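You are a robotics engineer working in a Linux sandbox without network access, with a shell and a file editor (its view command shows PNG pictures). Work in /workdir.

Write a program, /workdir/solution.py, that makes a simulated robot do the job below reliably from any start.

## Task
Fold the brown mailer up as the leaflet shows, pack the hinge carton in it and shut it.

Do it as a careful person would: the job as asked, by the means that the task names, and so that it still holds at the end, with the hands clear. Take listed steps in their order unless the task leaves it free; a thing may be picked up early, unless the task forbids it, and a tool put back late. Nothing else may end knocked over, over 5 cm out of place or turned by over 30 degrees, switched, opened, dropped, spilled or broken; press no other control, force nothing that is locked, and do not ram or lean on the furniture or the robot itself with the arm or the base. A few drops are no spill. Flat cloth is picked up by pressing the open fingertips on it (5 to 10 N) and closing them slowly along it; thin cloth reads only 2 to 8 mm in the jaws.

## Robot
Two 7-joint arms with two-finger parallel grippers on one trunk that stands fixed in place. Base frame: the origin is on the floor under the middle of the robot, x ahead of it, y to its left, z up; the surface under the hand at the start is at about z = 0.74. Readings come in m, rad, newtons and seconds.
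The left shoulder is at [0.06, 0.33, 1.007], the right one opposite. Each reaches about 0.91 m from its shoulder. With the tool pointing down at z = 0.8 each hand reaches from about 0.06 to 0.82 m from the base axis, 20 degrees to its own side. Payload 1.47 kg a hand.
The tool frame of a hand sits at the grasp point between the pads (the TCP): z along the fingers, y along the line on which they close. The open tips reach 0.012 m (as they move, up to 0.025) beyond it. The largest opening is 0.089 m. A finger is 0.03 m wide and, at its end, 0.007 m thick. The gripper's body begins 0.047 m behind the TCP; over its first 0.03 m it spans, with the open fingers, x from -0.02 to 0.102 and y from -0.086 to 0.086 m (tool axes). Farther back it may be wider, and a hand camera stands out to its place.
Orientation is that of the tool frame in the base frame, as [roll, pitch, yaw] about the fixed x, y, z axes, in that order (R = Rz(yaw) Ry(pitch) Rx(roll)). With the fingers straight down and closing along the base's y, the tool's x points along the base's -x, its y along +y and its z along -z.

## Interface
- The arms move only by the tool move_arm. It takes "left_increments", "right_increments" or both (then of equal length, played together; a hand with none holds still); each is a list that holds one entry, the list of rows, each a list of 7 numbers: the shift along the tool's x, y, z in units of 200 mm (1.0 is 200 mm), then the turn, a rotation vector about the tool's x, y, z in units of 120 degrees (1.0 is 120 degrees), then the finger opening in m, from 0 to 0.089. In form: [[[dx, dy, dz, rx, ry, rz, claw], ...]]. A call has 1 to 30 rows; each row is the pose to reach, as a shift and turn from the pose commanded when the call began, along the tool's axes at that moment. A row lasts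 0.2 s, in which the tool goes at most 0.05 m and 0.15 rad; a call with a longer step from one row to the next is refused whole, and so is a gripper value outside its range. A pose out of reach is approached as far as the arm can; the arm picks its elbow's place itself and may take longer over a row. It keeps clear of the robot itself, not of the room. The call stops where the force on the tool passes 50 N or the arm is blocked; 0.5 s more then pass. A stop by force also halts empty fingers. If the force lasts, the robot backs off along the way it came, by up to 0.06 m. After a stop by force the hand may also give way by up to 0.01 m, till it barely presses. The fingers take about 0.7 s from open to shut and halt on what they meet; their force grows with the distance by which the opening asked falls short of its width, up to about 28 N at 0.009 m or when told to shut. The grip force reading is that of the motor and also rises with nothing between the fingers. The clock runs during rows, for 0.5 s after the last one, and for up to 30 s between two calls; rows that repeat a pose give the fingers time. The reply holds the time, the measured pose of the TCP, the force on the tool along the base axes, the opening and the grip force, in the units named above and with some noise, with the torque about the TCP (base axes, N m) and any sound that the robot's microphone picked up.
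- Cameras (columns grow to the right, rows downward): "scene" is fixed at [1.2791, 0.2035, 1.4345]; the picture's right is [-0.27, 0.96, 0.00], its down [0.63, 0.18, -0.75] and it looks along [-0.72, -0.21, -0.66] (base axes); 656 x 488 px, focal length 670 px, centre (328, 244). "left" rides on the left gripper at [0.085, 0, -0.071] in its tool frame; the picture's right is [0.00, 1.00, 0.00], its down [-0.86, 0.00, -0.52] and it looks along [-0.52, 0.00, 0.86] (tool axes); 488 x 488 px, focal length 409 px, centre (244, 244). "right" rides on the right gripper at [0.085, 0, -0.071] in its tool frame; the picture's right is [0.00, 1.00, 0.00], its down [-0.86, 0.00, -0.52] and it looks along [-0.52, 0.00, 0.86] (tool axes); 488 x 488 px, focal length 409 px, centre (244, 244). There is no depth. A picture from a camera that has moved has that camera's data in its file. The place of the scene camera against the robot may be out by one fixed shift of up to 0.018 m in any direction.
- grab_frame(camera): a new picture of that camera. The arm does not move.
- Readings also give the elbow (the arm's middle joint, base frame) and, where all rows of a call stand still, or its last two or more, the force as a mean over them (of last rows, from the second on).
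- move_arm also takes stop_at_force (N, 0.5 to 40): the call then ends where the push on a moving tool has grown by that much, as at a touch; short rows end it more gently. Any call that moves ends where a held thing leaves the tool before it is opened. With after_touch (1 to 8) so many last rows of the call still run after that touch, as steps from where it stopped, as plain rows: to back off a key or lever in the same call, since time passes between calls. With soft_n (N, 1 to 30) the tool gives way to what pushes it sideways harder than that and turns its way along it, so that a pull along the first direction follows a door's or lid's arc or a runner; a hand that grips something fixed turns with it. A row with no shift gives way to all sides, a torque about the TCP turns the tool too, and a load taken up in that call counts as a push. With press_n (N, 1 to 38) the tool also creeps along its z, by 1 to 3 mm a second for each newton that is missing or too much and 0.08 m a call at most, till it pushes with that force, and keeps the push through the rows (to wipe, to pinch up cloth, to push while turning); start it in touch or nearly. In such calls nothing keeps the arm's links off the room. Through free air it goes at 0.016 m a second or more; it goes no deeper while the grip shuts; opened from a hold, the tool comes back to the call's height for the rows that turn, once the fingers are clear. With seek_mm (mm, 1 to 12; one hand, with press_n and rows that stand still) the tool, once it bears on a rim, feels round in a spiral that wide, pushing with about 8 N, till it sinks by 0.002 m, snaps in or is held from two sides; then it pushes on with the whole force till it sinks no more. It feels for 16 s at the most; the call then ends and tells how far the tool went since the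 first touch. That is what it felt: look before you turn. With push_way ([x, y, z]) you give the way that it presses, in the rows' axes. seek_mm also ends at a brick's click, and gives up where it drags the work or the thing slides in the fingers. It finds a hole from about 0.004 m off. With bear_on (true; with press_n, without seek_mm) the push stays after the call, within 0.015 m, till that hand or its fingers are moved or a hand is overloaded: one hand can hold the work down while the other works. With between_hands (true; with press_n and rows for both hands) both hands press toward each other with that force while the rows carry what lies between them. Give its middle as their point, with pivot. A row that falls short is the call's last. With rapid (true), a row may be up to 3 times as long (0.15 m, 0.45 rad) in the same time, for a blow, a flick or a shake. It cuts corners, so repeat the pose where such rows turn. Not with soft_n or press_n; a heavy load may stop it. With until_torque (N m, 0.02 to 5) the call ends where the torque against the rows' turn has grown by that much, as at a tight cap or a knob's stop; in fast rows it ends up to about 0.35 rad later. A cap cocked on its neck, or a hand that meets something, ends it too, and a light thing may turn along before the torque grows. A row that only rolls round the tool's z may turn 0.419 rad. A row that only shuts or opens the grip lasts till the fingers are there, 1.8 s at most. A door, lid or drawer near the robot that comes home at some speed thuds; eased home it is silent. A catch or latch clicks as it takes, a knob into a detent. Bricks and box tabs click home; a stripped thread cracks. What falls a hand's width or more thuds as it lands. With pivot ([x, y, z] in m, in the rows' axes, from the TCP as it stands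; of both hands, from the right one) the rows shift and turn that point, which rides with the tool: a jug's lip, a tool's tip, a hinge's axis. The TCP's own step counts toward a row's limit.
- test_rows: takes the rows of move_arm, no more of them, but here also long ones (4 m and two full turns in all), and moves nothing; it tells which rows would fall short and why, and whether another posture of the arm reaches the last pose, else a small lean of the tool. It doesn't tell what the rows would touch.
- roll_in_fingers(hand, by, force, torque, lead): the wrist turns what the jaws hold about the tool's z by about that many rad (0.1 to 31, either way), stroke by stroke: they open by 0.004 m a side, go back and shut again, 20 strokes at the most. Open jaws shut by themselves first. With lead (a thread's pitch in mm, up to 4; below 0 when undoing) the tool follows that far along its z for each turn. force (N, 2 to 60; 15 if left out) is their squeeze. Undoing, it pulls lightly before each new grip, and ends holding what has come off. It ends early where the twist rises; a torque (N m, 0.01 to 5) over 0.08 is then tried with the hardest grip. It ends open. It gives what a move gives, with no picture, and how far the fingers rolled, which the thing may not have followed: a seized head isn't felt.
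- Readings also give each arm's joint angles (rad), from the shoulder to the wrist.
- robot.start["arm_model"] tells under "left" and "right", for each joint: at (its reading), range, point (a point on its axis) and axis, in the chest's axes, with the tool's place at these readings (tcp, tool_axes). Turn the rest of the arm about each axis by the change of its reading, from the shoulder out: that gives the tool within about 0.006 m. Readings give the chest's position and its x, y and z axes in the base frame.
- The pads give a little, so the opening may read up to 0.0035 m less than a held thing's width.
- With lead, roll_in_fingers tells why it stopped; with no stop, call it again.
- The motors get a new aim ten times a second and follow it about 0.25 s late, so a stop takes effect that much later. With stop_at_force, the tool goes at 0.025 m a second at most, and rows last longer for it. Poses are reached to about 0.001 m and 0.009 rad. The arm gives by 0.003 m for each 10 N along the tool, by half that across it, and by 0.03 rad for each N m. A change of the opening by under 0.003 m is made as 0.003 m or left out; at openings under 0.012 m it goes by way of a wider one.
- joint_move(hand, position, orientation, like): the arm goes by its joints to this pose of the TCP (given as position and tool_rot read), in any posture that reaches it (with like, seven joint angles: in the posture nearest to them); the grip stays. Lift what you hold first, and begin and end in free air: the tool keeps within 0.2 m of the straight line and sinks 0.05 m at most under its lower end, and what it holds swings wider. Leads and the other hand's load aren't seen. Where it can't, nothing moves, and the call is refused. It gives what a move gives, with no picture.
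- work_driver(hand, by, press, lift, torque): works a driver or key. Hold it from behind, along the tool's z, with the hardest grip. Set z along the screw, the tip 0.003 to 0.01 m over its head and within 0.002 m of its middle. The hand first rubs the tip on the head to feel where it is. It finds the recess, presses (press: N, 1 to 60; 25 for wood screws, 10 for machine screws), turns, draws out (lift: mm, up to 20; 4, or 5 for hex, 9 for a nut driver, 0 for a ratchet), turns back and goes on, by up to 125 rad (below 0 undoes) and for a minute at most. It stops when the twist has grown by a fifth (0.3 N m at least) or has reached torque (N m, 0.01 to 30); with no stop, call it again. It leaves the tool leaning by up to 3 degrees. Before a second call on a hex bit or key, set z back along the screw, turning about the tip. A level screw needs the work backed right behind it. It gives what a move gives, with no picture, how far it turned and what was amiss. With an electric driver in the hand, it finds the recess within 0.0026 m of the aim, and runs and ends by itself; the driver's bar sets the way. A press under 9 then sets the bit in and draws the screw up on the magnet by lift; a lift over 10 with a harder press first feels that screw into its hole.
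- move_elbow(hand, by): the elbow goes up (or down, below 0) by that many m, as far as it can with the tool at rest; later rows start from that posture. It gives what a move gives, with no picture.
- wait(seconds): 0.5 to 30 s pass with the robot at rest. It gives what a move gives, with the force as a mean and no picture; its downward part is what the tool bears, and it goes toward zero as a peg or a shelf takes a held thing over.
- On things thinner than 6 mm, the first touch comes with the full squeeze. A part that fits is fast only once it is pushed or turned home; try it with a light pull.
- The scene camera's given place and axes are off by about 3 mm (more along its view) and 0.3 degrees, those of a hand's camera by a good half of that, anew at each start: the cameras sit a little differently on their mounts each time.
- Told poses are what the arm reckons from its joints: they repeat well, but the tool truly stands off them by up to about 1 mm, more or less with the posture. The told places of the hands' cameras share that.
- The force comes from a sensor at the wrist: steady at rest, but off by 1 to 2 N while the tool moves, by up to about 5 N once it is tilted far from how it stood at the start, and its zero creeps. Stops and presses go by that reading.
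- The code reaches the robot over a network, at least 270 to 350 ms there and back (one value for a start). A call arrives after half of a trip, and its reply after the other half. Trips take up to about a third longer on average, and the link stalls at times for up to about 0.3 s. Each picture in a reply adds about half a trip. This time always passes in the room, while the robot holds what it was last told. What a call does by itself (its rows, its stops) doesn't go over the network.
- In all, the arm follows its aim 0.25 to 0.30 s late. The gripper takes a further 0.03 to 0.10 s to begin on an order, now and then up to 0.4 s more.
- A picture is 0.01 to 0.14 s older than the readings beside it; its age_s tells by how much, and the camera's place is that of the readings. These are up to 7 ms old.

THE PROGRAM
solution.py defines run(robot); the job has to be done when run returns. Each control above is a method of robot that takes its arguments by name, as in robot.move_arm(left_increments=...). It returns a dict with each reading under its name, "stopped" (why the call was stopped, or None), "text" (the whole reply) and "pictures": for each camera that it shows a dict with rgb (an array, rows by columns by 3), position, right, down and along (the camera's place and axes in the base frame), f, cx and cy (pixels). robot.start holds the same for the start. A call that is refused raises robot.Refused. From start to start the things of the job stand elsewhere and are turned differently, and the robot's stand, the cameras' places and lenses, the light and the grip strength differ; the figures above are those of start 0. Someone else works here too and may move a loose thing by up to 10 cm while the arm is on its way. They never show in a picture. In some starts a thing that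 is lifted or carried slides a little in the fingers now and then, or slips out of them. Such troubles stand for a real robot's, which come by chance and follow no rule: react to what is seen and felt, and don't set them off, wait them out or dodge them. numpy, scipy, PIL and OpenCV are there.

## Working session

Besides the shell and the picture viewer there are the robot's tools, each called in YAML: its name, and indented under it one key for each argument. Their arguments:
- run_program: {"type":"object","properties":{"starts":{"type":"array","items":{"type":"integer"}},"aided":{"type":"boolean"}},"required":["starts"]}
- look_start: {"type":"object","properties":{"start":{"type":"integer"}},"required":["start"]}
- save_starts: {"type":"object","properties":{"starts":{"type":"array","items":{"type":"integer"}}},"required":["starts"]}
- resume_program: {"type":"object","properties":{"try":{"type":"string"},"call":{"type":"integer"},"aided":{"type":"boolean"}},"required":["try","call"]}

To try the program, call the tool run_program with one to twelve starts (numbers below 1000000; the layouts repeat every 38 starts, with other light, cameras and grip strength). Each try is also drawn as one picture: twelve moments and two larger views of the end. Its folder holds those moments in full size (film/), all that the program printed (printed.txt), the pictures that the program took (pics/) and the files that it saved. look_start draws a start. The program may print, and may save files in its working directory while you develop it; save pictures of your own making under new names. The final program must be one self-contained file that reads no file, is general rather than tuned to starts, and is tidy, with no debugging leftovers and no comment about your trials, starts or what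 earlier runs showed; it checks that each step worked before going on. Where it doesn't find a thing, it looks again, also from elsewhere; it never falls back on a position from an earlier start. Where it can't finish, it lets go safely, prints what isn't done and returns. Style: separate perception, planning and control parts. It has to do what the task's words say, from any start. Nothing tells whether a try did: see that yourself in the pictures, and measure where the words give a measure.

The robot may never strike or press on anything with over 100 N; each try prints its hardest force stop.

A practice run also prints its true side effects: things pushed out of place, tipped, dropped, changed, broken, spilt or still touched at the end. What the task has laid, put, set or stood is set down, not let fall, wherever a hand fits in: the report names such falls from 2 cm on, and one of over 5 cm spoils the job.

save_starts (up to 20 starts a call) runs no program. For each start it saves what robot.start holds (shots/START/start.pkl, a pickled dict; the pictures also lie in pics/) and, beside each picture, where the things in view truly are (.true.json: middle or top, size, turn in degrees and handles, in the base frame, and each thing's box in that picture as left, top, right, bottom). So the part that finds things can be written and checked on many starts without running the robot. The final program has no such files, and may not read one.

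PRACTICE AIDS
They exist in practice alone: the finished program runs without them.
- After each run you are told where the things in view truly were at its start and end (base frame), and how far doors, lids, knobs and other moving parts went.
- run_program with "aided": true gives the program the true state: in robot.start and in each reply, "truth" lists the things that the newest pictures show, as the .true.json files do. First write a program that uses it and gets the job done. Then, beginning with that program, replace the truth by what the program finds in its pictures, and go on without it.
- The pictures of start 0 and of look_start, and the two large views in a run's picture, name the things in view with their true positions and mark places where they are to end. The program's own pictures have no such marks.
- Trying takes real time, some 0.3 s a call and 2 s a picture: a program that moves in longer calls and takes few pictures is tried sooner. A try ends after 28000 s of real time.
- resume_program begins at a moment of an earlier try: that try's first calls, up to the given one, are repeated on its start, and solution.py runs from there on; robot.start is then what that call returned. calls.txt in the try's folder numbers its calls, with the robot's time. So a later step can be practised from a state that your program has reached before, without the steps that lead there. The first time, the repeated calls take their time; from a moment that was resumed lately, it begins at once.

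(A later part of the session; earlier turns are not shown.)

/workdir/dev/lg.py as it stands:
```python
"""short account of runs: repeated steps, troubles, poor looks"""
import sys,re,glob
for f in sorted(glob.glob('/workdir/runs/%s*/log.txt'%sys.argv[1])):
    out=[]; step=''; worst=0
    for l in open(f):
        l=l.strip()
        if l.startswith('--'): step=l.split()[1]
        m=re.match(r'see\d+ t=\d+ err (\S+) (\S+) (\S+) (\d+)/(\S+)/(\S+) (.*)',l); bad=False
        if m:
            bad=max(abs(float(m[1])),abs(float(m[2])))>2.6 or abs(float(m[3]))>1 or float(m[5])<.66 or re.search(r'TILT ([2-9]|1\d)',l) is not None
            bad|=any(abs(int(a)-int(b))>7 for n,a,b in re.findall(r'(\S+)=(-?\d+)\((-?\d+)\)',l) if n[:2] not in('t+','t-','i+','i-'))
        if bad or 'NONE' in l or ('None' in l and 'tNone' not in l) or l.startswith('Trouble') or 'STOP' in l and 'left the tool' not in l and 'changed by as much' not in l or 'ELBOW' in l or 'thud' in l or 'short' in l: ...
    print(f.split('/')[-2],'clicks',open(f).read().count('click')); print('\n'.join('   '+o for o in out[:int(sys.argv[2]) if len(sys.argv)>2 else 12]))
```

```bash
cd /workdir && ls && wc -l src/*.py && OMP_NUM_THREADS=1 python dev/lg.py 056 8 | head -150
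```

```text
dev
final.sh
mk.sh
old
pics
runs
shots
solution.py
src
start0
    94 src/a_geom.py
   131 src/b_model.py
   249 src/c_arm.py
   394 src/d_sight.py
   297 src/e_strokes.py
   235 src/f_planner.py
   653 src/g_job.py
    18 src/z_run.py
  2071 total
056_start71 clicks 2
   [1] see9 t=159 err 0.6 0.4 0.2 2781/0.64/0.8 front=79(72) back=0(0) (469 35 -90) TILT 16
   [1] see10 NONE 447/0.30/3.3
   [1] see11 t=182 err 0.6 0.3 0.3 2745/0.64/0.8 back=-0(16) (469 35 -90) TILT 16
   [1] see12 NONE 925/0.42/1.1
   [1] see13 NONE 901/0.45/1.1
   [1] Trouble with the back wall's crease: the mailer is not to be seen
   [1] see14 t=220 err 0.8 -0.1 -0.2 2736/0.63/0.8 front=78(72) back=-0(16) (478 36 -90) TILT 16
   [1] see15 NONE 276/0.18/3.1
056_start72 clicks 2
   [11] see20 t=511 err -3.3 -0.8 0.1 1048/0.81/1.0 o+=88(89) (478 245 -90)
   [15] see23 t=570 err -0.6 -1.2 1.1 1242/0.90/0.9 tuck=58(56) (476 244 -89)
056_start81 clicks 2
   [1] see9 t=166 err 1.2 -0.5 0.0 2997/0.73/0.7 front=73(89) back=24(0) (477 187 -90)
   [3] ELBOW off 30 room 123 right [ 7.  7.  1. 17.  6.  9. 22.] [ 8.  7. -1. 17.  8.  9. 22.]
056_start82 clicks 2
   [1] see9 t=171 err -0.0 -0.7 0.0 2920/0.70/0.7 front=73(89) back=26(0) (478 88 -90)
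056_start83 clicks 2
   [1] ELBOW off 44 room 273 left [  3.   1.   2.  25.  -0.   1. -11.] [ 11.   2.  -6.  25.   6.   2. -16.]
   [16] see23 t=565 err 1.5 -0.2 0.1 1261/0.92/0.9 w-=94(0) (482 85 -90)
056_start84 clicks 2

056_start85 clicks 2
   [1] ELBOW off 44 room 272 left [  1.   1.   3.  25.  -1.   1. -11.] [ 10.   2.  -5.  25.   5.   1. -16.]
056_start86 clicks 2
   [1] ELBOW off 35 room 273 left [  3.   1.   1.  25.   0.   1. -12.] [ 10.   2.  -5.  25.   5.   1. -16.]
056_start87 clicks 2
   [1] ELBOW off 226 room 320 left [ -5.   6.   3.  19. -24.  -7.   6.] [-15.  11.  13.  23. -10.   5. -11.]
   [1] see8 t=175 err 0.3 -1.7 0.0 3260/0.76/0.7 front=73(89) back=20(1) (515 234 -89)
   [2] see10 t=200 err -0.1 -2.4 0.6 1860/0.79/0.9  (477 237 -60) TILT 2
056_start88 clicks 2

056_start89 clicks 2
   [1] ELBOW off 45 room 275 left [  3.   1.   2.  25.  -0.   1. -12.] [ 11.   2.  -6.  25.   6.   2. -16.]
056_start90 clicks 2
   [1] ELBOW off 95 room 299 left [-8.  6.  8. 21.  1.  8. 12.] [-2.  5.  2. 20.  6.  9.  9.]
```

```bash
cd /workdir && cat src/a_geom.py src/b_model.py
```

```text
import contextlib
import itertools
import re
from functools import partial

import cv2
import numpy as np
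from scipy.linalg import block_diag
from scipy.spatial.transform import Rotation

# ----------------------------------------------------------------------------------------------
# Geometry. Lengths are in mm and angles in degrees; a pose is a 4 x 4 matrix.
# ----------------------------------------------------------------------------------------------

X, Y, Z = np.eye(3)


class Trouble(Exception):
    """Something that keeps a step of the job from being done."""


def sin(angle):
    return np.sin(np.radians(angle))


def cos(angle):
    return np.cos(np.radians(angle))


def wrap(angle, period=360.0):
    return (angle + period / 2) % period - period / 2


def unit(vector):
    vector = np.asarray(vector, float)
    return vector / np.linalg.norm(vector)


def pose(rotation=None, position=(0, 0, 0)):
    result = np.eye(4)
    if rotation is not None:
        result[:3, :3] = rotation
    result[:3, 3] = position
    return result


def shift(vector):
    return pose(None, vector)


def turn(axis, angle, about=(0, 0, 0)):
    """The motion that turns things by `angle` about the line along the unit `axis` through `about`."""
    x, y, z = axis
    cross = np.array([[0, -z, y], [z, 0, -x], [-y, x, 0]], float)
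    rotation = np.eye(3) + sin(angle) * cross + (1 - cos(angle)) * cross @ cross
    return pose(rotation, np.asarray(about, float) - rotation @ about)


def inverse(frame):
    return pose(frame[:3, :3].T, -frame[:3, :3].T @ frame[:3, 3])


def apply(frame, points):
    return np.asarray(points, float) @ frame[:3, :3].T + frame[:3, 3]


def axes(z, x):
    """The rotation whose z axis is along `z` and whose x axis is as near to `x` as can be."""
    z = unit(z)
    x = unit(np.asarray(x, float) - z * (z @ x))
    return np.column_stack([x, np.cross(z, x), z])


def rotation_vector(rotation):
    return Rotation.from_matrix(rotation).as_rotvec()


def blend(first, second, share):
    spin = rotation_vector(first[:3, :3].T @ second[:3, :3])
    return pose(first[:3, :3] @ Rotation.from_rotvec(spin * share).as_matrix(),
                first[:3, 3] + share * (second[:3, 3] - first[:3, 3]))


def steps(first, last, step):
    """Evenly spaced values from `first` to `last`, both included, at most `step` apart."""
    return np.linspace(first, last, max(2, int(np.ceil(abs(last - first) / step)) + 1))


def heading(vector):
    return np.degrees(np.arctan2(vector[1], vector[0]))


def bearing(angle):
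    return np.array([cos(angle), sin(angle), 0.0])


# ----------------------------------------------------------------------------------------------
# The mailer. Its frame lies on the table under the middle of its floor: x runs along the floor,
# y points to the front wall and z up. The two ends are called +1 and -1 after the sign of x.
# ----------------------------------------------------------------------------------------------

TABLE = 740.0
CARD = 3.0
HALF_LENGTH, HALF_WIDTH, WALL = 88.3, 51.5, 51.0
EAR_HINGE, EAR = 84.7, 47.3
TOP_HINGE, INNER_HINGE, SIDE_END = 139.5, 146.0, 194.0
LID_HINGE, TUCK_HINGE, TUCK_END = -102.5, -202.0, -246.0
WING_HINGE, WING = 77.0, 41.0
CARTON, LEAFLET = (100.0, 50.0, 26.0), (420.0, 6.0, 312.0)


def _mirrored(half):
    return half + [(-x, y) for x, y in half[::-1]]


def _panels():
    """Name -> (parent, point on the crease, way from the crease into the panel, outline) in the flat blank."""
    panels = {
        'floor': (None, None, None, _mirrored([(HALF_LENGTH, -HALF_WIDTH), (HALF_LENGTH, HALF_WIDTH)])),
        'front': ('floor', (0, HALF_WIDTH), Y,
                  _mirrored([(86, HALF_WIDTH), (86, 102.3), (11, 102.3), (8, 94.5), (3, 91.7)])),
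        'back': ('floor', (0, -HALF_WIDTH), -Y, _mirrored([(86, LID_HINGE), (86, -HALF_WIDTH)])),
        'lid': ('back', (0, LID_HINGE), -Y, _mirrored([(WING_HINGE, TUCK_HINGE), (WING_HINGE, LID_HINGE)])),
        'tuck': ('lid', (0, TUCK_HINGE), -Y,
                 _mirrored([(54, TUCK_END), (62.5, -242.7), (68.7, -236.5), (72, -228), (72, TUCK_HINGE)])),
    }
    ear = [(EAR_HINGE, 53.1), (126.5, 53.1), (132, 58.3), (132, 84.2), (106.6, 98.9), (EAR_HINGE, 100.5)]
    wing = [(WING_HINGE, -195), (118.4, -180), (118.4, -146), (110.7, -131), (102.6, -119.4), (91.6, -109.7),
            (WING_HINGE, -104)]
    for end in (1, -1):
        def place(points, side=1):
            return [(end * x, side * y) for x, y in points]

        def strip(near, far, half_near, half_far):
            return place([(near, -half_near), (far, -half_far), (far, half_far), (near, half_near)])

        panels['front ear', end] = ('front', (end * EAR_HINGE, 0), end * X, place(ear))
        panels['back ear', end] = ('back', (end * EAR_HINGE, 0), end * X, place(ear, -1))
        panels['wing', end] = ('lid', (end * WING_HINGE, 0), end * X, place(wing))
        panels['outer', end] = ('floor', (end * HALF_LENGTH, 0), end * X, strip(HALF_LENGTH, TOP_HINGE, 52.5, 52.5))
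        panels['top', end] = (('outer', end), (end * TOP_HINGE, 0), end * X, strip(TOP_HINGE, INNER_HINGE, 48.5, 48.5))
        panels['inner', end] = (('top', end), (end * INNER_HINGE, 0), end * X, strip(INNER_HINGE, SIDE_END, 48, 45.6))
    return panels


PANELS = _panels()
CREASES = list(PANELS)[1:]


def crease(name, angle):
    """The motion of a panel against its parent when their crease is folded by `angle`."""
    _, point, way, _ = PANELS[name]
    return turn(np.cross(way, Z), angle, (*point, CARD / 2))


class Mailer:
    """Where the mailer stands and how far each of its creases is folded."""

    def __init__(self, x, y, yaw, angles=()):
        self.x, self.y, self.yaw = x, y, yaw
        self.angles = dict.fromkeys(CREASES, 0.0) | dict(angles)

    def copy(self, angles=()):
        return Mailer(self.x, self.y, self.yaw, self.angles | dict(angles))

    @property
    def frame(self):
        return shift((self.x, self.y, TABLE)) @ turn(Z, self.yaw)

    def offset(self, other):
        """About how far the corners of the floor lie from those of another mailer."""
        return np.hypot(self.x - other.x, self.y - other.y) + 2 * abs(wrap(self.yaw - other.yaw))

    def rolled(self, end):
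        """Whether the double wall at this end stands."""
        return min(self.angles['outer', end], self.angles['inner', end]) > 70

    @property
    def shut(self):
        return self.angles['lid'] > 82

    def locked(self, name):
        """Whether a double wall or the shut lid keeps this crease from moving."""
        if name in ('front', 'back'):
            return self.rolled(1) or self.rolled(-1)
        if name == 'tuck' or name[0] == 'wing':
            return self.shut
        return name != 'lid' and self.rolled(name[1])

    def held_by(self, tool):
        """The mailer with its front wall brought between the jaws of this tool."""
        across = tool[:3, 1] * np.sign(tool[:3, 1] @ self.frame[:3, 1])
        along = bearing(heading(across) - 90)
        middle = tool[:3, 3] - HALF_WIDTH * across + ((self.frame[:3, 3] - tool[:3, 3]) @ along) * along
        return Mailer(middle[0], middle[1], heading(along), self.angles | {'front': 90.0})

    def panel(self, name, angle=None):
        """Takes points of the flat blank to where they are on this panel, in the mailer's frame."""
        if name == 'floor':
            return np.eye(4)
        return self.panel(PANELS[name][0]) @ crease(name, self.angles[name] if angle is None else angle)

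    def outline(self, name, level=CARD / 2):
        flat = np.array([(x, y, level) for x, y in PANELS[name][3]])
        return apply(self.frame @ self.panel(name), flat)


class Block:
    """A box-shaped thing in the room."""

    def __init__(self, frame, size):
        self.frame, self.half = frame, np.asarray(size, float) / 2

    def distance(self, points):
        excess = abs(apply(inverse(self.frame), points)) - self.half
        return np.linalg.norm(np.maximum(excess, 0), axis=1) + np.minimum(excess.max(axis=1), 0)


def carton_at(x, y, yaw, floor=0.0):
    return Block(shift((x, y, TABLE + floor + CARTON[2] / 2)) @ turn(Z, yaw), CARTON)


def leaflet_at(x, foot, yaw=0.0):
    """The leaflet stands on its long edge, whose middle is at (x, foot), and leans back to the right."""
    return Block(shift((x, foot, TABLE)) @ turn(Z, yaw) @ turn(X, 31.8) @ shift(LEAFLET[2] / 2 * Z), LEAFLET)
```

```bash
cd /workdir && cat src/c_arm.py
```

```text
# ----------------------------------------------------------------------------------------------
# The arms. A stop is a pose of the TCP with an opening of the fingers.
# ----------------------------------------------------------------------------------------------

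HANDS = ('left', 'right')
PAD = 7.0
WIDE = 88.0
# Link, centre from the shoulder and radius of balls that fill the upright left arm; the right one is its mirror image.
LINK_BALLS = np.array([
    (0, 0, 15, 0, 52), (1, 0, -65, 0, 52), (1, 0, -66, 65, 52), (1, 0, -42, 125, 52), (1, 0, -8, 185, 52),
    (2, 0, 0, 240, 52), (2, 52, -35, 293, 52), (3, 52, 60, 293, 50), (3, 32, 52, 340, 50), (3, 0, 26, 385, 48),
    (3, -25, 0, 430, 44), (3, -25, 0, 480, 42), (4, -25, 25, 530, 42), (4, -25, 58, 580, 36), (4, -25, 62, 635, 42),
    (5, -25, -10, 635, 46), (5, -101, 0, 633, 48), (5, -101, 0, 692, 46)])


def other_hand(hand):
    return HANDS[hand == 'left']


def finger_reach(opening):
    """How far the fingertips stand out beyond the TCP."""
    return np.sqrt(55.0 ** 2 - (opening / 2 - 9.0) ** 2) - 31.5


def stop(point, z, x, opening=0.0, spot=(0, 0, 0)):
    """The stop that puts `spot` (tool axes, from the middle between the fingertips) at `point`."""
    rotation = axes(z, x)
    return pose(rotation, point - rotation @ (np.asarray(spot, float) + finger_reach(opening) * Z)), opening


def moved(motion, stops):
    return [(motion @ frame, opening) for frame, opening in stops]


def rows_through(begin, stops, stride=45.0, swing=8.0):
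    """Stops close enough to be rows; a stop that repeats the last one is kept as a pause."""
    rows = []
    for end in stops:
        way = np.linalg.norm(end[0][:3, 3] - begin[0][:3, 3])
        angle = np.degrees(np.linalg.norm(rotation_vector(begin[0][:3, :3].T @ end[0][:3, :3])))
        count = max(1, int(np.ceil(max(way / stride, angle / swing) - 1e-6)))
        rows += [(blend(begin[0], end[0], k / count), begin[1] + (end[1] - begin[1]) * k / count)
                 for k in range(1, count + 1)]
        begin = end
    return rows


def gripper_balls(frame, opening):
    """Balls (x, y, z, radius) that roughly fill the gripper; the fingers come first."""
    tip, half = finger_reach(opening), opening / 2
    balls = [(0, side * (half + out), tip - back, radius)
             for out, back, radius in ((4, 10, 10), (7, 30, 13), (25, 64, 22)) for side in (1, -1)]
    balls += [(5, 25, -75, 30), (5, -25, -75, 30), (0, 0, -125, 45), (-36, 0, -99, 24),
              (55, 0, -90, 14), (93, 0, -80, 28)]
    balls = np.array(balls, float)
    return np.column_stack([apply(frame, balls[:, :3]), balls[:, 3]])


GRIPPER = len(gripper_balls(np.eye(4), 0))


class Kinematics:
    """One arm, described as it stands when all its joints read zero: straight up."""

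    def __init__(self, start, hand):
        model = start['arm_model'][hand]
        chest = pose(np.array(start['chest axes']).T, 1000 * np.array(start['chest position']))
        tool = np.array(model['tool_axes'])
        self.limits = np.array(model['range'])
        self.points = apply(chest, 1000 * np.array(model['point']))
        self.axes = np.array([unit(chest[:3, :3] @ axis) for axis in model['axis']])
        self.tool = chest @ pose(axes(tool[2], tool[0]), 1000 * np.array(model['tcp']))
        self.tool, self.points, self.axes = self.forward(-np.array(model['at']))
        self.shoulder = self.points[0]
        self.centres = self.shoulder + LINK_BALLS[:, 1:4] * (1, 1 if hand == 'left' else -1, 1)

    def motions(self, joints):
        """The motion of each link."""
        return np.array(list(itertools.accumulate(map(turn, self.axes, np.degrees(joints), self.points), np.matmul)))

    def forward(self, joints):
        """The tool's pose, and a point on each joint's axis with that axis."""
        motions = self.motions(joints)
        return (motions[-1] @ self.tool, np.einsum('nij,nj->ni', motions[:, :3, :3], self.points) + motions[:, :3, 3],
                np.einsum('nij,nj->ni', motions[:, :3, :3], self.axes))

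    def body(self, joints, opening):
        """Balls (x, y, z, radius) that roughly fill the gripper and the arm."""
        motions = self.motions(joints)
        links = motions[LINK_BALLS[:, 0]]
        centres = np.einsum('nij,nj->ni', links[:, :3, :3], self.centres) + links[:, :3, 3]
        return np.vstack([gripper_balls(motions[-1] @ self.tool, opening), np.column_stack([centres, LINK_BALLS[:, 4]])])

    def solve(self, target, joints, wish=None, rounds=40):
        """Joints near the given ones for a pose, drawn toward `wish`, and the miss in mm."""
        pull = np.array([0.15, 0, 0.5, 0, 0.15, 0, 0])
        for done in range(rounds):
            tool, points, directions = self.forward(joints)
            jacobian = np.vstack([np.cross(directions, tool[:3, 3] - points).T, 300 * directions.T])
            miss = np.concatenate([target[:3, 3] - tool[:3, 3],
                                   300 * rotation_vector(target[:3, :3] @ tool[:3, :3].T)])
            back = jacobian.T @ np.linalg.inv(jacobian @ jacobian.T + 10 * np.eye(6))
            change = back @ miss
            if wish is not None and done < rounds - 8:
                change += (np.eye(7) - back @ jacobian) @ ((wish - joints) * pull)
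            size = abs(change).max()
            if size < 1e-3:
                break
            joints = np.clip(joints + change * min(1, 0.4 / size), self.limits[:, 0] + 0.05, self.limits[:, 1] - 0.05)
        return joints, np.linalg.norm(miss)

    def postures(self, target, swivel=0.0):
        """Joints for a pose with the elbow up or swung aside, one set for each way in which the wrist can be wound."""
        toward = np.radians(heading(target[:3, 3] - 200 * target[:3, 2] - self.shoulder)) * self.axes[0, 2]
        found = []
        for roll in (0.0, -2.4, 2.4):
            for twist in (0.0, -1.2, 1.2):
                wish = np.array([toward, 0.2, swivel, 1.3, twist, 1.1, roll])
                joints, miss = self.solve(target, wish, wish * (1, 1, 1, 1, 0, 1, 1))
                if miss < 1 and all(abs(joints - other).max() > 0.3 for other in found):
                    found.append(joints)
                if miss < 1:
                    break
        return found

    def follow(self, joints, frames):
        """The joints along poses, or None where one of them is out of reach."""
        track = []
        for frame in frames:
            joints, miss = self.solve(frame, joints)
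            if miss > 1:
                return None
            track.append(joints)
        return np.array(track)

    def margin(self, track):
        """How far the joints stay from the ends of their ranges, in rad."""
        return np.minimum(track - self.limits[:, 0], self.limits[:, 1] - track).min()

    def slack(self, track):
        """How much farther the arm could stretch, in mm."""
        links = np.linalg.norm(self.points[3] - self.points[1]) + np.linalg.norm(self.points[4] - self.points[3])
        return links - max(np.linalg.norm(self.forward(joints)[1][4] - self.shoulder) for joints in track)

    def track(self, frames, swivel=0.0):
        """The joints along poses from the posture that suits them best, or None."""
        tracks = [self.follow(joints, frames) for joints in self.postures(frames[0], swivel)]
        tracks = [track for track in tracks if track is not None]
        return max(tracks, default=None,
                   key=lambda track: min(self.margin(track), 0.5) - 0.3 * abs(track[:, 2] - swivel).max()
                   - 0.1 * abs(track[:, 4]).max())


class Arms:
    """Sends the arms along stops and keeps track of what they were last told and what they read."""

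    def __init__(self, robot):
        self.robot = robot
        self.reply, self.clicks = robot.start, 0
        self.kinematics = {hand: Kinematics(robot.start, hand) for hand in HANDS}
        self.told = {hand: (self.tool(hand), min(WIDE, self.opening(hand))) for hand in HANDS}

    def tool(self, hand):
        rotation = Rotation.from_euler('xyz', self.reply[hand + '_tool_rot']).as_matrix()
        return pose(rotation, 1000 * np.array(self.reply[hand + '_position']))

    def opening(self, hand):
        return 1000 * self.reply[hand + '_opening']

    def force(self, hand):
        return np.array(self.reply[hand + '_contact_force'])

    def joints(self, hand):
        return np.array(self.reply[hand + '_joint angles'])

    def body(self, hand):
        return self.kinematics[hand].body(self.joints(hand), self.opening(hand))

    def call(self, control, **arguments):
        try:
            reply = control(**arguments)
        except self.robot.Refused as refusal:
            raise Trouble(str(refusal)) from refusal
        self.clicks += str(reply.get('heard')).count('click')
        return reply

    def picture(self, camera):
        return self.call(self.robot.grab_frame, camera=camera)['pictures'][camera]

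    def play(self, hand, rows, **options):
        """One call of up to 30 rows; gives why it was stopped, or None."""
        def increment(frame, opening):
            step = inverse(self.told[hand][0]) @ frame
            spin = np.degrees(rotation_vector(step[:3, :3]))
            return [float(value) for value in (*step[:3, 3] / 200, *spin / 120, opening / 1000)]

        options[hand + '_increments'] = [[increment(*row) for row in rows]]
        self.reply = self.call(self.robot.move_arm, **options)
        self.told[hand] = (self.tool(hand), rows[-1][1]) if self.reply['stopped'] else rows[-1]
        return self.reply['stopped']

    def move(self, hand, stops, stride=45.0, laden=False, **options):
        """Goes along stops, and tells whether it has ended at a touch that the options ask for.

        Card that hinges between the pads ends a call, but not the move; a lost load does.
        """
        while stops:
            rows = rows_through(self.told[hand], stops, stride)
            stopped = self.play(hand, rows[:30], **options)
            if stopped and (laden or 'left the tool' not in stopped):
                if 'stop_at_force' in options:
                    return True
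                raise Trouble(stopped)
            row = re.search(r'row (\d+)', stopped or '')
            stops = rows[int(row[1]) if row else 30:]
            if stopped and not stops:
                self.play(hand, rows_through(self.told[hand], rows[-1:]), **options)
        return False

    def jump(self, hand, joints, splits=2):
        """Goes by the joints to the pose that these give; where the robot finds no way, in shorter legs."""
        frame = self.kinematics[hand].forward(joints)[0]
        try:
            self.reply = self.call(self.robot.joint_move, hand=hand, position=(frame[:3, 3] / 1000).tolist(),
                                   orientation=Rotation.from_matrix(frame[:3, :3]).as_euler('xyz').tolist(),
                                   like=joints.tolist())
        except Trouble:
            if not splits:
                raise
            for leg in ((self.joints(hand) + joints) / 2, joints):
                self.jump(hand, leg, splits - 1)
        self.told[hand] = (self.tool(hand) if self.reply['stopped'] else frame, self.told[hand][1])
        if self.reply['stopped']:
            raise Trouble(self.reply['stopped'])

    def bear(self, hand, force):
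        """Leans with this force on what lies just under the fingers, without dragging it sideways."""
        free = self.force(hand)
        inward = self.kinematics[hand].shoulder - self.told[hand][0][:3, 3]
        step = (0.35 * unit(inward * (1, 1, 0)) - Z) * force / 2.2
        for tolerance in (0.17, 0.17, 0.17, 0.17, 0.2, 0.25, 0.35):
            self.move(hand, moved(shift(step), [self.told[hand]]), stride=5)
            excess = self.force(hand) - free - force * Z
            if np.linalg.norm(excess) < tolerance * force:
                return
            step = np.clip(excess / 2.2, -8, 8)
        raise Trouble('the fingers find nothing firm to lean on')
```

```bash
cd /workdir && cat src/d_sight.py
```

```text
# ----------------------------------------------------------------------------------------------
# Perception, first part: fitting figures of flat faces to the edges in pictures.
# The state of a figure is its x, y and yaw on the table, followed by the angles of its creases.
# ----------------------------------------------------------------------------------------------

def ramp(value, low, high):
    return np.clip((np.nan_to_num(value) - low) / (high - low), 0, 1)


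class View:
    """A picture with the place of its camera. What the arms hide is NaN."""

    def __init__(self, name, picture, arms):
        self.name, self.focal = name, picture['f']
        self.centre = np.array([picture['cx'], picture['cy']]) - 0.5
        self.told = pose(axes(picture['along'], picture['right']), 1000 * np.array(picture['position']))
        self.colour = cv2.GaussianBlur(np.asarray(picture['rgb'], np.float32), (0, 0), 0.8)
        red, green, blue = np.log(self.colour + 10).transpose(2, 0, 1)
        hidden = np.where(self.hidden(arms), np.float32('nan'), np.float32(0))
        self.tints = {'brown': red - blue + hidden,
                      'green': np.clip(2.2 * np.minimum(green - red, 0.08 + 3 * (green - blue)), -0.1, 0.7) + hidden}

    def hidden(self, arms):
        def behind(balls, margin):
            mask = np.zeros(rows.shape, bool)
            for centre, radius in zip(apply(inverse(self.told), balls[:, :3]), balls[:, 3] + margin):
                tangent = centre @ centre - radius ** 2
                mask |= tangent < 0 or rays @ centre.astype(np.float32) > np.sqrt(tangent)
            return mask

        rows, columns = np.indices(self.colour.shape[:2], np.float32)
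        rays = np.dstack([columns - self.centre[0], rows - self.centre[1], np.full_like(rows, self.focal)])
        rays /= np.linalg.norm(rays, axis=2, keepdims=True)
        hidden = behind(np.vstack([arms.body(hand)[GRIPPER if hand == self.name else 0:] for hand in HANDS]), 8)
        if self.name in HANDS:
            high, low = self.colour.max(axis=2), self.colour.min(axis=2)
            fingers = behind(arms.body(self.name)[:6], 12) & (high < np.minimum(75, 1.3 * low + 8))
            hidden |= cv2.dilate(fingers.astype(np.uint8), np.ones((9, 9))) > 0
        return hidden

    def frame(self, errors):
        """The camera's pose, with the shift and the turn by which it is off on its mount."""
        error = errors[self.name]
        return self.told @ pose(Rotation.from_rotvec(error[3:], degrees=True).as_matrix(), error[:3])

    def sample(self, image, points):
        """What an image of this view holds at a table of points in the camera's frame."""
        pixels = (self.centre + self.focal * points[..., :2] / np.maximum(points[..., 2:], 1e-3)).astype(np.float32)
        return cv2.remap(image, np.clip(pixels, -9, 9999), None, cv2.INTER_LINEAR, borderValue=[np.nan] * 4)


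class Figure:
    """Flat faces of one tint, and screens that may hide them. `frames` gives the poses of both for a state."""

    SPACING = 5.0

    def __init__(self, tint, outlines, frames, thickness=0.0, screens=()):
        self.tint, self.frames, self.thickness, self.count = tint, frames, thickness, len(outlines)
        hulls = [cv2.convexHull(np.float32(outline))[:, 0] for outline in (*outlines, *screens)]
        self.hulls = np.array([np.pad(hull, ((0, 12 - len(hull)), (0, 0)), 'edge') for hull in hulls])
        rim = []
        for face, outline in enumerate(np.array(outline, float) for outline in outlines):
            sense = np.sign(cv2.contourArea(np.float32(outline), True))
            for first, last in zip(outline, np.roll(outline, -1, axis=0)):
                along, count = unit(last - first), round(np.linalg.norm(last - first) / self.SPACING)
                rim += [(face, *(first + (k + 0.5) / count * (last - first)), sense * along[1], -sense * along[0])
                        for k in range(count)]
        rim = np.array(rim)
        self.face, self.spots, self.outward = rim[:, 0].astype(int), rim[:, 1:3], rim[:, 3:]

    def points(self, frames, inset=0.0):
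        """Points along the rims of the faces."""
        spots = self.spots - inset * self.outward
        return np.einsum('nij,nj->ni', frames[self.face, :3, :2], spots) + frames[self.face, :3, 3]

    def hits(self, frames, points):
        """The nearest face on the ray through each point (camera's frame), or -1, and how far behind it that lies."""
        corners = np.einsum('fij,fkj->fki', frames[:, :3, :2], self.hulls) + frames[:, None, :3, 3]
        height = np.einsum('fi,fi->f', frames[:, :3, 2], frames[:, :3, 3])
        sides = np.cross(corners, np.roll(corners, -1, axis=1)) * np.sign(height)[:, None, None]
        inside = (sides @ points.T >= 0).all(axis=1)
        share = np.where(inside, height[:, None] / (frames[:, :3, 2] @ points.T + 1e-9), np.inf)
        return (np.where(inside.any(axis=0), share.argmin(axis=0), -1),
                (share.min(axis=0) - 1) * np.linalg.norm(points, axis=1))


class Edges:
    """The points of a figure's rims that a camera should see as edges, and what its picture shows across them."""

    def __init__(self, figure, state, view, errors, reach):
        self.view, self.camera = view, inverse(view.frame(errors))
        frames = self.camera @ figure.frames(state)
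        points, normals = figure.points(frames), frames[figure.face, :3, 2]
        outward = np.einsum('nij,nj->ni', frames[figure.face, :3, :2], figure.outward)
        across = np.cross(points, np.cross(normals, outward))
        across *= (np.sign((across * outward).sum(axis=1)) / np.linalg.norm(across, axis=1))[:, None]
        index = np.flatnonzero((points[:, 2] > 60) & (abs(points[:, :2]) < points[:, 2:] * view.centre / view.focal).all(axis=1))
        inner = figure.hits(frames, points[index] - 2.5 * across[index])[0]
        outer, behind = figure.hits(frames, points[index] + 3.5 * across[index])
        flush = ((abs((frames[outer, :3, 2] * normals[index]).sum(axis=1)) > 0.9)
                 & (abs(((frames[outer, :3, 3] - points[index]) * frames[outer, :3, 2]).sum(axis=1)) < 4))
        bare = (outer < 0) | (outer >= figure.count)
        seen = (inner == figure.face[index]) & np.where(flush, bare, behind > -1)
        self.index, self.bare = index[seen], bare[seen]
        self.across = across[self.index]
        bulge = abs((self.across * normals[self.index]).sum(axis=1)) * figure.thickness / 2
        self.points = points[self.index] + bulge[:, None] * self.across
        self.pitch = np.maximum(0.5, 0.6 * self.points[:, 2] / view.focal)
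        self.offset = self.support = self.contrast = np.zeros(len(self.index))
        self.known = np.zeros(len(self.index), bool)
        if len(self.index):
            self.measure(figure.tint, reach)

    def measure(self, tint, reach):
        """Finds the likeliest edge within reach of each point: a step in colour with the tint on its inner side."""
        taps = int(reach / self.pitch.min()) + 9
        offsets = self.pitch[:, None] * np.arange(-taps, taps + 1)
        line = self.points[:, None] + offsets[..., None] * self.across[:, None]
        colour, tints = self.view.sample(self.view.colour, line), self.view.sample(self.view.tints[tint], line)

        def at(values, tap):
            return values[:, 8 + tap:values.shape[1] - 8 + tap]

        inner = np.max([at(tints, tap) for tap in (-3, -5, -8)], axis=0)
        outer = np.maximum(at(tints, 3), at(tints, 5))
        slope = np.nan_to_num(np.linalg.norm(np.gradient(colour, axis=1), axis=2))
        steps_ = np.array([at(slope, tap) for tap in (-1, 0, 1)])
        sharp = steps_[1] - (at(slope, -5) + at(slope, 5)) / 2
        shade = sharp / (at(colour, 0).mean(axis=2) + 10)
        tinted = ramp(inner, 0.15, 0.3)
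        contrast = tinted * ramp(inner - outer, 0.06, 0.2) * ramp(sharp, 1.5, 5)
        near = ramp(reach + self.pitch[:, None] - abs(at(offsets, 0)), 0, 1)
        merit = contrast * np.sqrt(steps_[1]) * near * (1 - 0.4 * abs(at(offsets, 0)) / reach) * (steps_[1] >= steps_.max(axis=0))
        found = np.arange(len(merit)), merit.argmax(axis=1)
        before, peak, after = (one[found] for one in steps_)
        self.offset = at(offsets, 0)[found] + self.pitch * np.clip((after - before) / (4 * peak - 2 * before - 2 * after + 1e-3), -0.5, 0.5)
        self.contrast = np.where(merit[found] > 0, contrast[found], 0)
        self.support = (near * np.maximum(contrast, tinted * ramp(shade, 0.01, 0.04))).max(axis=1)
        self.known = np.isfinite((inner + outer)[:, taps - 8])


def fit(figure, state, spread, views, errors, doubts, reaches):
    """Draws a figure's outline onto that in the views.

    `spread` is how far its state may be off, and `doubts` are the covariances of the cameras' errors.
    Gives the state, the errors and the covariance of all these.
    """
    names, size = list(errors), len(state)
    prior = np.concatenate([state, *errors.values()])
    stiffness = np.linalg.inv(block_diag(np.diag(np.square(spread)), *doubts.values()))
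    values = prior.copy()

    def unpacked():
        return values[:size], dict(zip(names, values[size:].reshape(-1, 6)))

    for reach in reaches:
        state, errors = unpacked()
        points = figure.points(figure.frames(state))
        motions = np.array([figure.points(figure.frames(state + 0.1 * one)) - points for one in np.eye(size)]) / 0.1
        rows, offsets, weights = [], [], []
        for view in views:
            edges = Edges(figure, state, view, errors, reach)
            row, first = np.zeros((len(edges.index), len(values))), size + 6 * names.index(view.name)
            row[:, :size] = np.einsum('sni,ni->ns', motions[:, edges.index], edges.across @ edges.camera[:3, :3])
            row[:, first:first + 6] = -np.hstack([edges.across, np.radians(np.cross(edges.points, edges.across))])
            rows.append(row)
            offsets.append(edges.offset)
            weights.append(0.25 * edges.contrast * edges.bare / (0.1 + edges.pitch) ** 2)
        rows, offsets, weights = map(np.concatenate, (rows, offsets, weights))
        change = np.zeros(len(values))
        for scale in np.maximum(0.8, reach * np.array([0.5, 0.35, 0.25, 0.2])):
            trusted = rows.T * weights / (1 + ((offsets - rows @ change) / scale) ** 2) ** 2
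            covariance = np.linalg.inv(trusted @ rows + stiffness)
            change = covariance @ (trusted @ offsets + stiffness @ (prior - values))
        values += change
    return *unpacked(), covariance


def agreement(figure, state, views, errors):
    """The length of the figure's outline that the views show where it should be, and its share of that in sight."""
    found = np.concatenate([edges.contrast[edges.bare & edges.known]
                            for edges in (Edges(figure, state, view, errors, 2.0) for view in views)])
    return found.sum() * Figure.SPACING, found.sum() / (len(found) + 1)


def search(figure, state, views, errors, span, turns, count=4):
    """The likeliest states within `span` and `turns` of this one, by where the tint stands out from its surroundings."""
    cell, layer = 4.0, 12.0
    local = figure.points(figure.frames(np.array([0, 0, 0, *state[3:]])), 5.0)[::3]
    levels = np.round((local[:, 2] - TABLE) / layer).astype(int)
    half = np.ceil(np.array(span) / cell).astype(int)
    margin = int(np.linalg.norm(local[:, :2], axis=1).max() / cell) + 2
    xs, ys = (state[k] + cell * np.arange(-half[k] - margin, half[k] + margin + 1) for k in (0, 1))
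    layers = dict.fromkeys(levels, 0)
    for view, level in itertools.product(views, layers):
        grid = np.dstack(np.broadcast_arrays(xs[:, None], ys, local[levels == level, 2].mean()))
        tint = view.sample(view.tints[figure.tint], apply(inverse(view.frame(errors)), grid))
        known, tint = np.isfinite(tint).astype(np.float32), ramp(tint, 0.1, 0.55).astype(np.float32)
        fine, broad = (cv2.GaussianBlur(tint, (0, 0), size) / (cv2.GaussianBlur(known, (0, 0), size) + 1e-3) for size in (0.8, 4))
        layers[level] = layers[level] + known * (fine - broad)
    yaws = state[2] + steps(-turns, turns, 3)
    scores = np.zeros((len(yaws), *(2 * half + 1)))
    for score, yaw in zip(scores, yaws):
        for level, (i, j) in zip(levels, np.round(apply(turn(Z, yaw), local)[:, :2] / cell).astype(int) + margin):
            score += layers[level][i:i + score.shape[0], j:j + score.shape[1]]
    for _ in range(count):
        k, i, j = np.unravel_index(scores.argmax(), scores.shape)
        yield np.array([xs[i + margin], ys[j + margin], yaws[k], *state[3:]])
        scores[abs(wrap(yaws - yaws[k])) < 14, max(0, i - 5):i + 6, max(0, j - 5):j + 6] = -np.inf


# ----------------------------------------------------------------------------------------------
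# Perception, second part: the mailer, the leaflet and the carton.
# ----------------------------------------------------------------------------------------------

CAMERAS = ('scene', *HANDS)
OUTLINES = [outline for *_, outline in PANELS.values()]
FLAT = [0.01] * len(CREASES)
# How far each camera may be off on its mount (shift in mm, turn in degrees), and how far from one picture to the next.
AS_TOLD = {name: np.diag(np.repeat((9.0, 0.3) if name == 'scene' else (2.2, 0.17), 3) ** 2) for name in CAMERAS}
UNSTEADY = np.diag(np.repeat((0.6, 0.05), 3) ** 2)


def rectangle(left, right, low, high):
    return [(left, low), (right, low), (right, high), (left, high)]


def mailer_state(mailer):
    return np.array([mailer.x, mailer.y, mailer.yaw, *(mailer.angles[name] for name in CREASES)], float)


def state_mailer(state):
    return Mailer(state[0], state[1], wrap(state[2]), dict(zip(CREASES, state[3:])))


def mailer_faces(mailer):
    """The pose of each panel's middle plane."""
    frames = {'floor': mailer.frame}
    for name in CREASES:
        frames[name] = frames[PANELS[name][0]] @ crease(name, mailer.angles[name])
    return np.array(list(frames.values())) @ shift(CARD / 2 * Z)


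def leaflet_face(state):
    return leaflet_at(*state).frame @ pose(axes(Y, -X), -LEAFLET[2] / 2 * Z)


def mailer_figure(leaflet):
    """The mailer, which a leaflet in this state may hide."""
    if leaflet is None:
        return Figure('brown', OUTLINES, lambda state: mailer_faces(state_mailer(state)), CARD)
    sheet = leaflet_face(leaflet)
    return Figure('brown', OUTLINES, lambda state: np.array([*mailer_faces(state_mailer(state)), sheet]), CARD,
                  [rectangle(-LEAFLET[0] / 2, LEAFLET[0] / 2, 0, LEAFLET[2])])


def leaflet_figure():
    """The three brown drawings in the leaflet's bottom row."""
    box = np.array([(-194, 67.5), (-156.5, 91.5), (-83, 64.5), (-83.7, 42), (-116, 16.5), (-191, 45.7)])
    return Figure('brown', [box, box + (136.5, 0), rectangle(75, 193, 16.5, 85.5)],
                  lambda state: np.array([leaflet_face(state)] * 3))


def carton_figure(mailer, packed):
    """The green faces of the carton, which its white label and the mailer may hide. In the mailer its sides are black."""
    long, wide, high = np.array(CARTON) / 2
    sides = [] if packed else [(X, wide), (-X, wide), (Y, long), (-Y, long)]
    top, panels = shift(high * Z), mailer_faces(mailer)
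    faces = np.array([top, *(pose(axes(way, np.cross(Z, way)), way * (long, wide, 0)) for way, _ in sides), top])
    outlines = [rectangle(-long, long, -6, wide), *(rectangle(-half, half, -high, high) for _, half in sides)]
    return Figure('green', outlines, lambda state: np.array([*carton_at(*state, CARD * packed).frame @ faces, *panels]), 0.0,
                  [rectangle(-long, long, -wide, -6), *OUTLINES])


class Eyes:
    """Finds the things in the pictures of the three cameras."""

    def __init__(self, arms):
        self.arms = arms
        self.errors, self.doubts = {name: np.zeros(6) for name in CAMERAS}, AS_TOLD
        self.leaflet_state, self.worked = None, set()

    def views(self, names=CAMERAS):
        return [View(name, self.arms.picture(name), self.arms) for name in names]

    def refined(self, figure, state, views, reaches, angles=()):
        """The state that fits, the length and the share of its outline that are seen, and the doubt of its place."""
        if self.doubts is AS_TOLD:
            reaches = (18, *reaches)
        state, errors, covariance = fit(figure, state, [15, 15, 8, *angles], views, self.errors, self.doubts, reaches)
        return state, *agreement(figure, state, views, errors), np.sqrt(np.diag(covariance)[:3] @ (1, 1, 4))

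    def found(self, figure, guesses, views, length, angles=()):
        """The best of the states that fit from these guesses, if so much of its outline is seen; else None."""
        fits = [self.refined(figure, guess, views, (10, 6, 4, 3, 2), angles) for guess in guesses]
        fits = [(seen * share, state) for state, seen, share, _ in fits if seen > length and share > 0.5]
        return max(fits, key=lambda pair: pair[0], default=(0, None))[1]

    def leaflet(self, views):
        """The leaflet, which stands to the right and faces left; or None."""
        figure = leaflet_figure()
        state = self.found(figure, search(figure, np.array([600, -150, 0]), views, self.errors, (240, 300), 30), views, 550)
        if state is not None:
            self.leaflet_state = state
        return None if self.leaflet_state is None else leaflet_at(*self.leaflet_state)

    def blank(self, views, near=None):
        """The flat blank, which is sought near a place first and then all over the table; or None."""
        figure = mailer_figure(self.leaflet_state)
        state = self.found(figure, [mailer_state(near)] if near else [], views, 500, FLAT)
        if state is None:
            guesses = search(figure, mailer_state(Mailer(560, 80, 0)), views, self.errors, (260, 340), 180)
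            state = self.found(figure, guesses, views, 500, FLAT)
        return None if state is None else state_mailer(state)

    def calibrate(self, blank, views):
        """Measures how the cameras sit from views of the flat blank from several sides, and gives its place."""
        state, self.errors, covariance = fit(mailer_figure(self.leaflet_state), mailer_state(blank), [15, 15, 8, *FLAT],
                                             views, self.errors, self.doubts, (24, 18, 12, 8, 5, 3, 2, 2))
        blocks = (slice(first, first + 6) for first in range(len(state), len(covariance), 6))
        self.doubts = {name: covariance[block, block] + UNSTEADY for name, block in zip(CAMERAS, blocks)}
        return state_mailer(state)

    def rim(self, views):
        """The y of the table's left edge, where its top gives way to the darker room; infinite if none is in sight."""
        ys = self.leaflet_state[1] + np.arange(250, 600, 2.0)
        grid = np.dstack(np.broadcast_arrays(np.arange(300, 800, 8.0)[:, None], ys, TABLE))
        drops = []
        for view in views:
            points = apply(inverse(view.frame(self.errors)), grid)
            light = np.log(view.sample(view.colour, points).mean(axis=2) + 10)
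            light[np.isnan(view.sample(view.tints['brown'], points))] = np.nan
            drops.append(light[:, :-2] - light[:, 2:])
        drops = np.vstack(drops)
        drop = np.convolve(np.nansum(drops, axis=0) / (np.isfinite(drops).sum(axis=0) + 20), (0.5, 1, 0.5), 'same')
        return ys[1 + drop.argmax()] if drop.max() > 0.15 else np.inf

    def backing(self, figure, state, views):
        """For each panel, the length of its edges that the views show, and of those that they should show."""
        shown, due = np.zeros((2, figure.count))
        for edges in (Edges(figure, state, view, self.errors, 2.0) for view in views):
            weight = Figure.SPACING * edges.known * np.where(edges.bare, 1, 0.7)
            shown += np.bincount(figure.face[edges.index], weight * edges.support, figure.count)
            due += np.bincount(figure.face[edges.index], weight, figure.count)
        return shown, due

    def scanned(self, figure, state, views, panel, lead):
        """The state with one crease at the angle that the views speak for, if they do so by this length of edges."""
        place = np.arange(len(state)) == panel + 2
        states = [state] + [np.where(place, angle, state) for angle in steps(-6, 126, 3)]
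        shown, due = np.array([self.backing(figure, one, views) for one in states]).sum(axis=2).T
        merit, missed = shown - 0.7 * due, due - shown
        return states[np.where((merit > merit[0] + lead) & (missed < missed[0] - lead), merit, -np.inf).argmax()]

    def settled(self, figure, state, views, changed):
        """Fits the mailer, with a fresh look at the creases just folded and at earlier ones whose panels are amiss."""
        def spread(worked, others):
            return [worked if name in changed else 0.5 if state_mailer(state).locked(name) else others for name in CREASES]

        state = self.refined(figure, state, views, (12, 8, 5, 3), spread(6.0, 2.0))[0]
        for panel, name in enumerate(CREASES, 1):
            shown, due = self.backing(figure, state, views)
            if name in changed:
                state = self.scanned(figure, state, views, panel, 15)
            elif name in self.worked and not state_mailer(state).locked(name) and shown[panel] < 0.7 * due[panel] - 15:
                state = self.scanned(figure, state, views, panel, 50)
        return self.refined(figure, state, views, (5, 3, 2), spread(1.5, 1.5))

    def mailer(self, views, expected, changed, held):
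        """The mailer, which is sought where it is expected first and then, unless it is held, all around; or None."""
        def guesses():
            yield mailer_state(expected)
            if not held:
                yield from search(figure, mailer_state(expected), views, self.errors, (140, 140), 60, 3)

        figure = mailer_figure(self.leaflet_state)
        self.worked.update(changed)
        for guess in guesses():
            state, seen, share, doubt = self.settled(figure, guess, views, changed)
            if seen > 300 and share > 0.6 and doubt < 2.0:
                return state_mailer(state)
        return None

    def carton(self, views, mailer):
        """The carton, on the table or in the mailer; or None."""
        for packed, middle, span, length in ((True, (mailer.x, mailer.y), (36, 36), 120), (False, (680, 40), (330, 420), 200)):
            figure = carton_figure(mailer, packed)
            places = search(figure, np.array([*middle, 0]), views, self.errors, span, 180, 3)
            state = self.found(figure, [place + (0, 0, flip) for place in places for flip in (0, 180)], views, length)
            if state is not None:
                return carton_at(*state, CARD * packed)
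        return None
```

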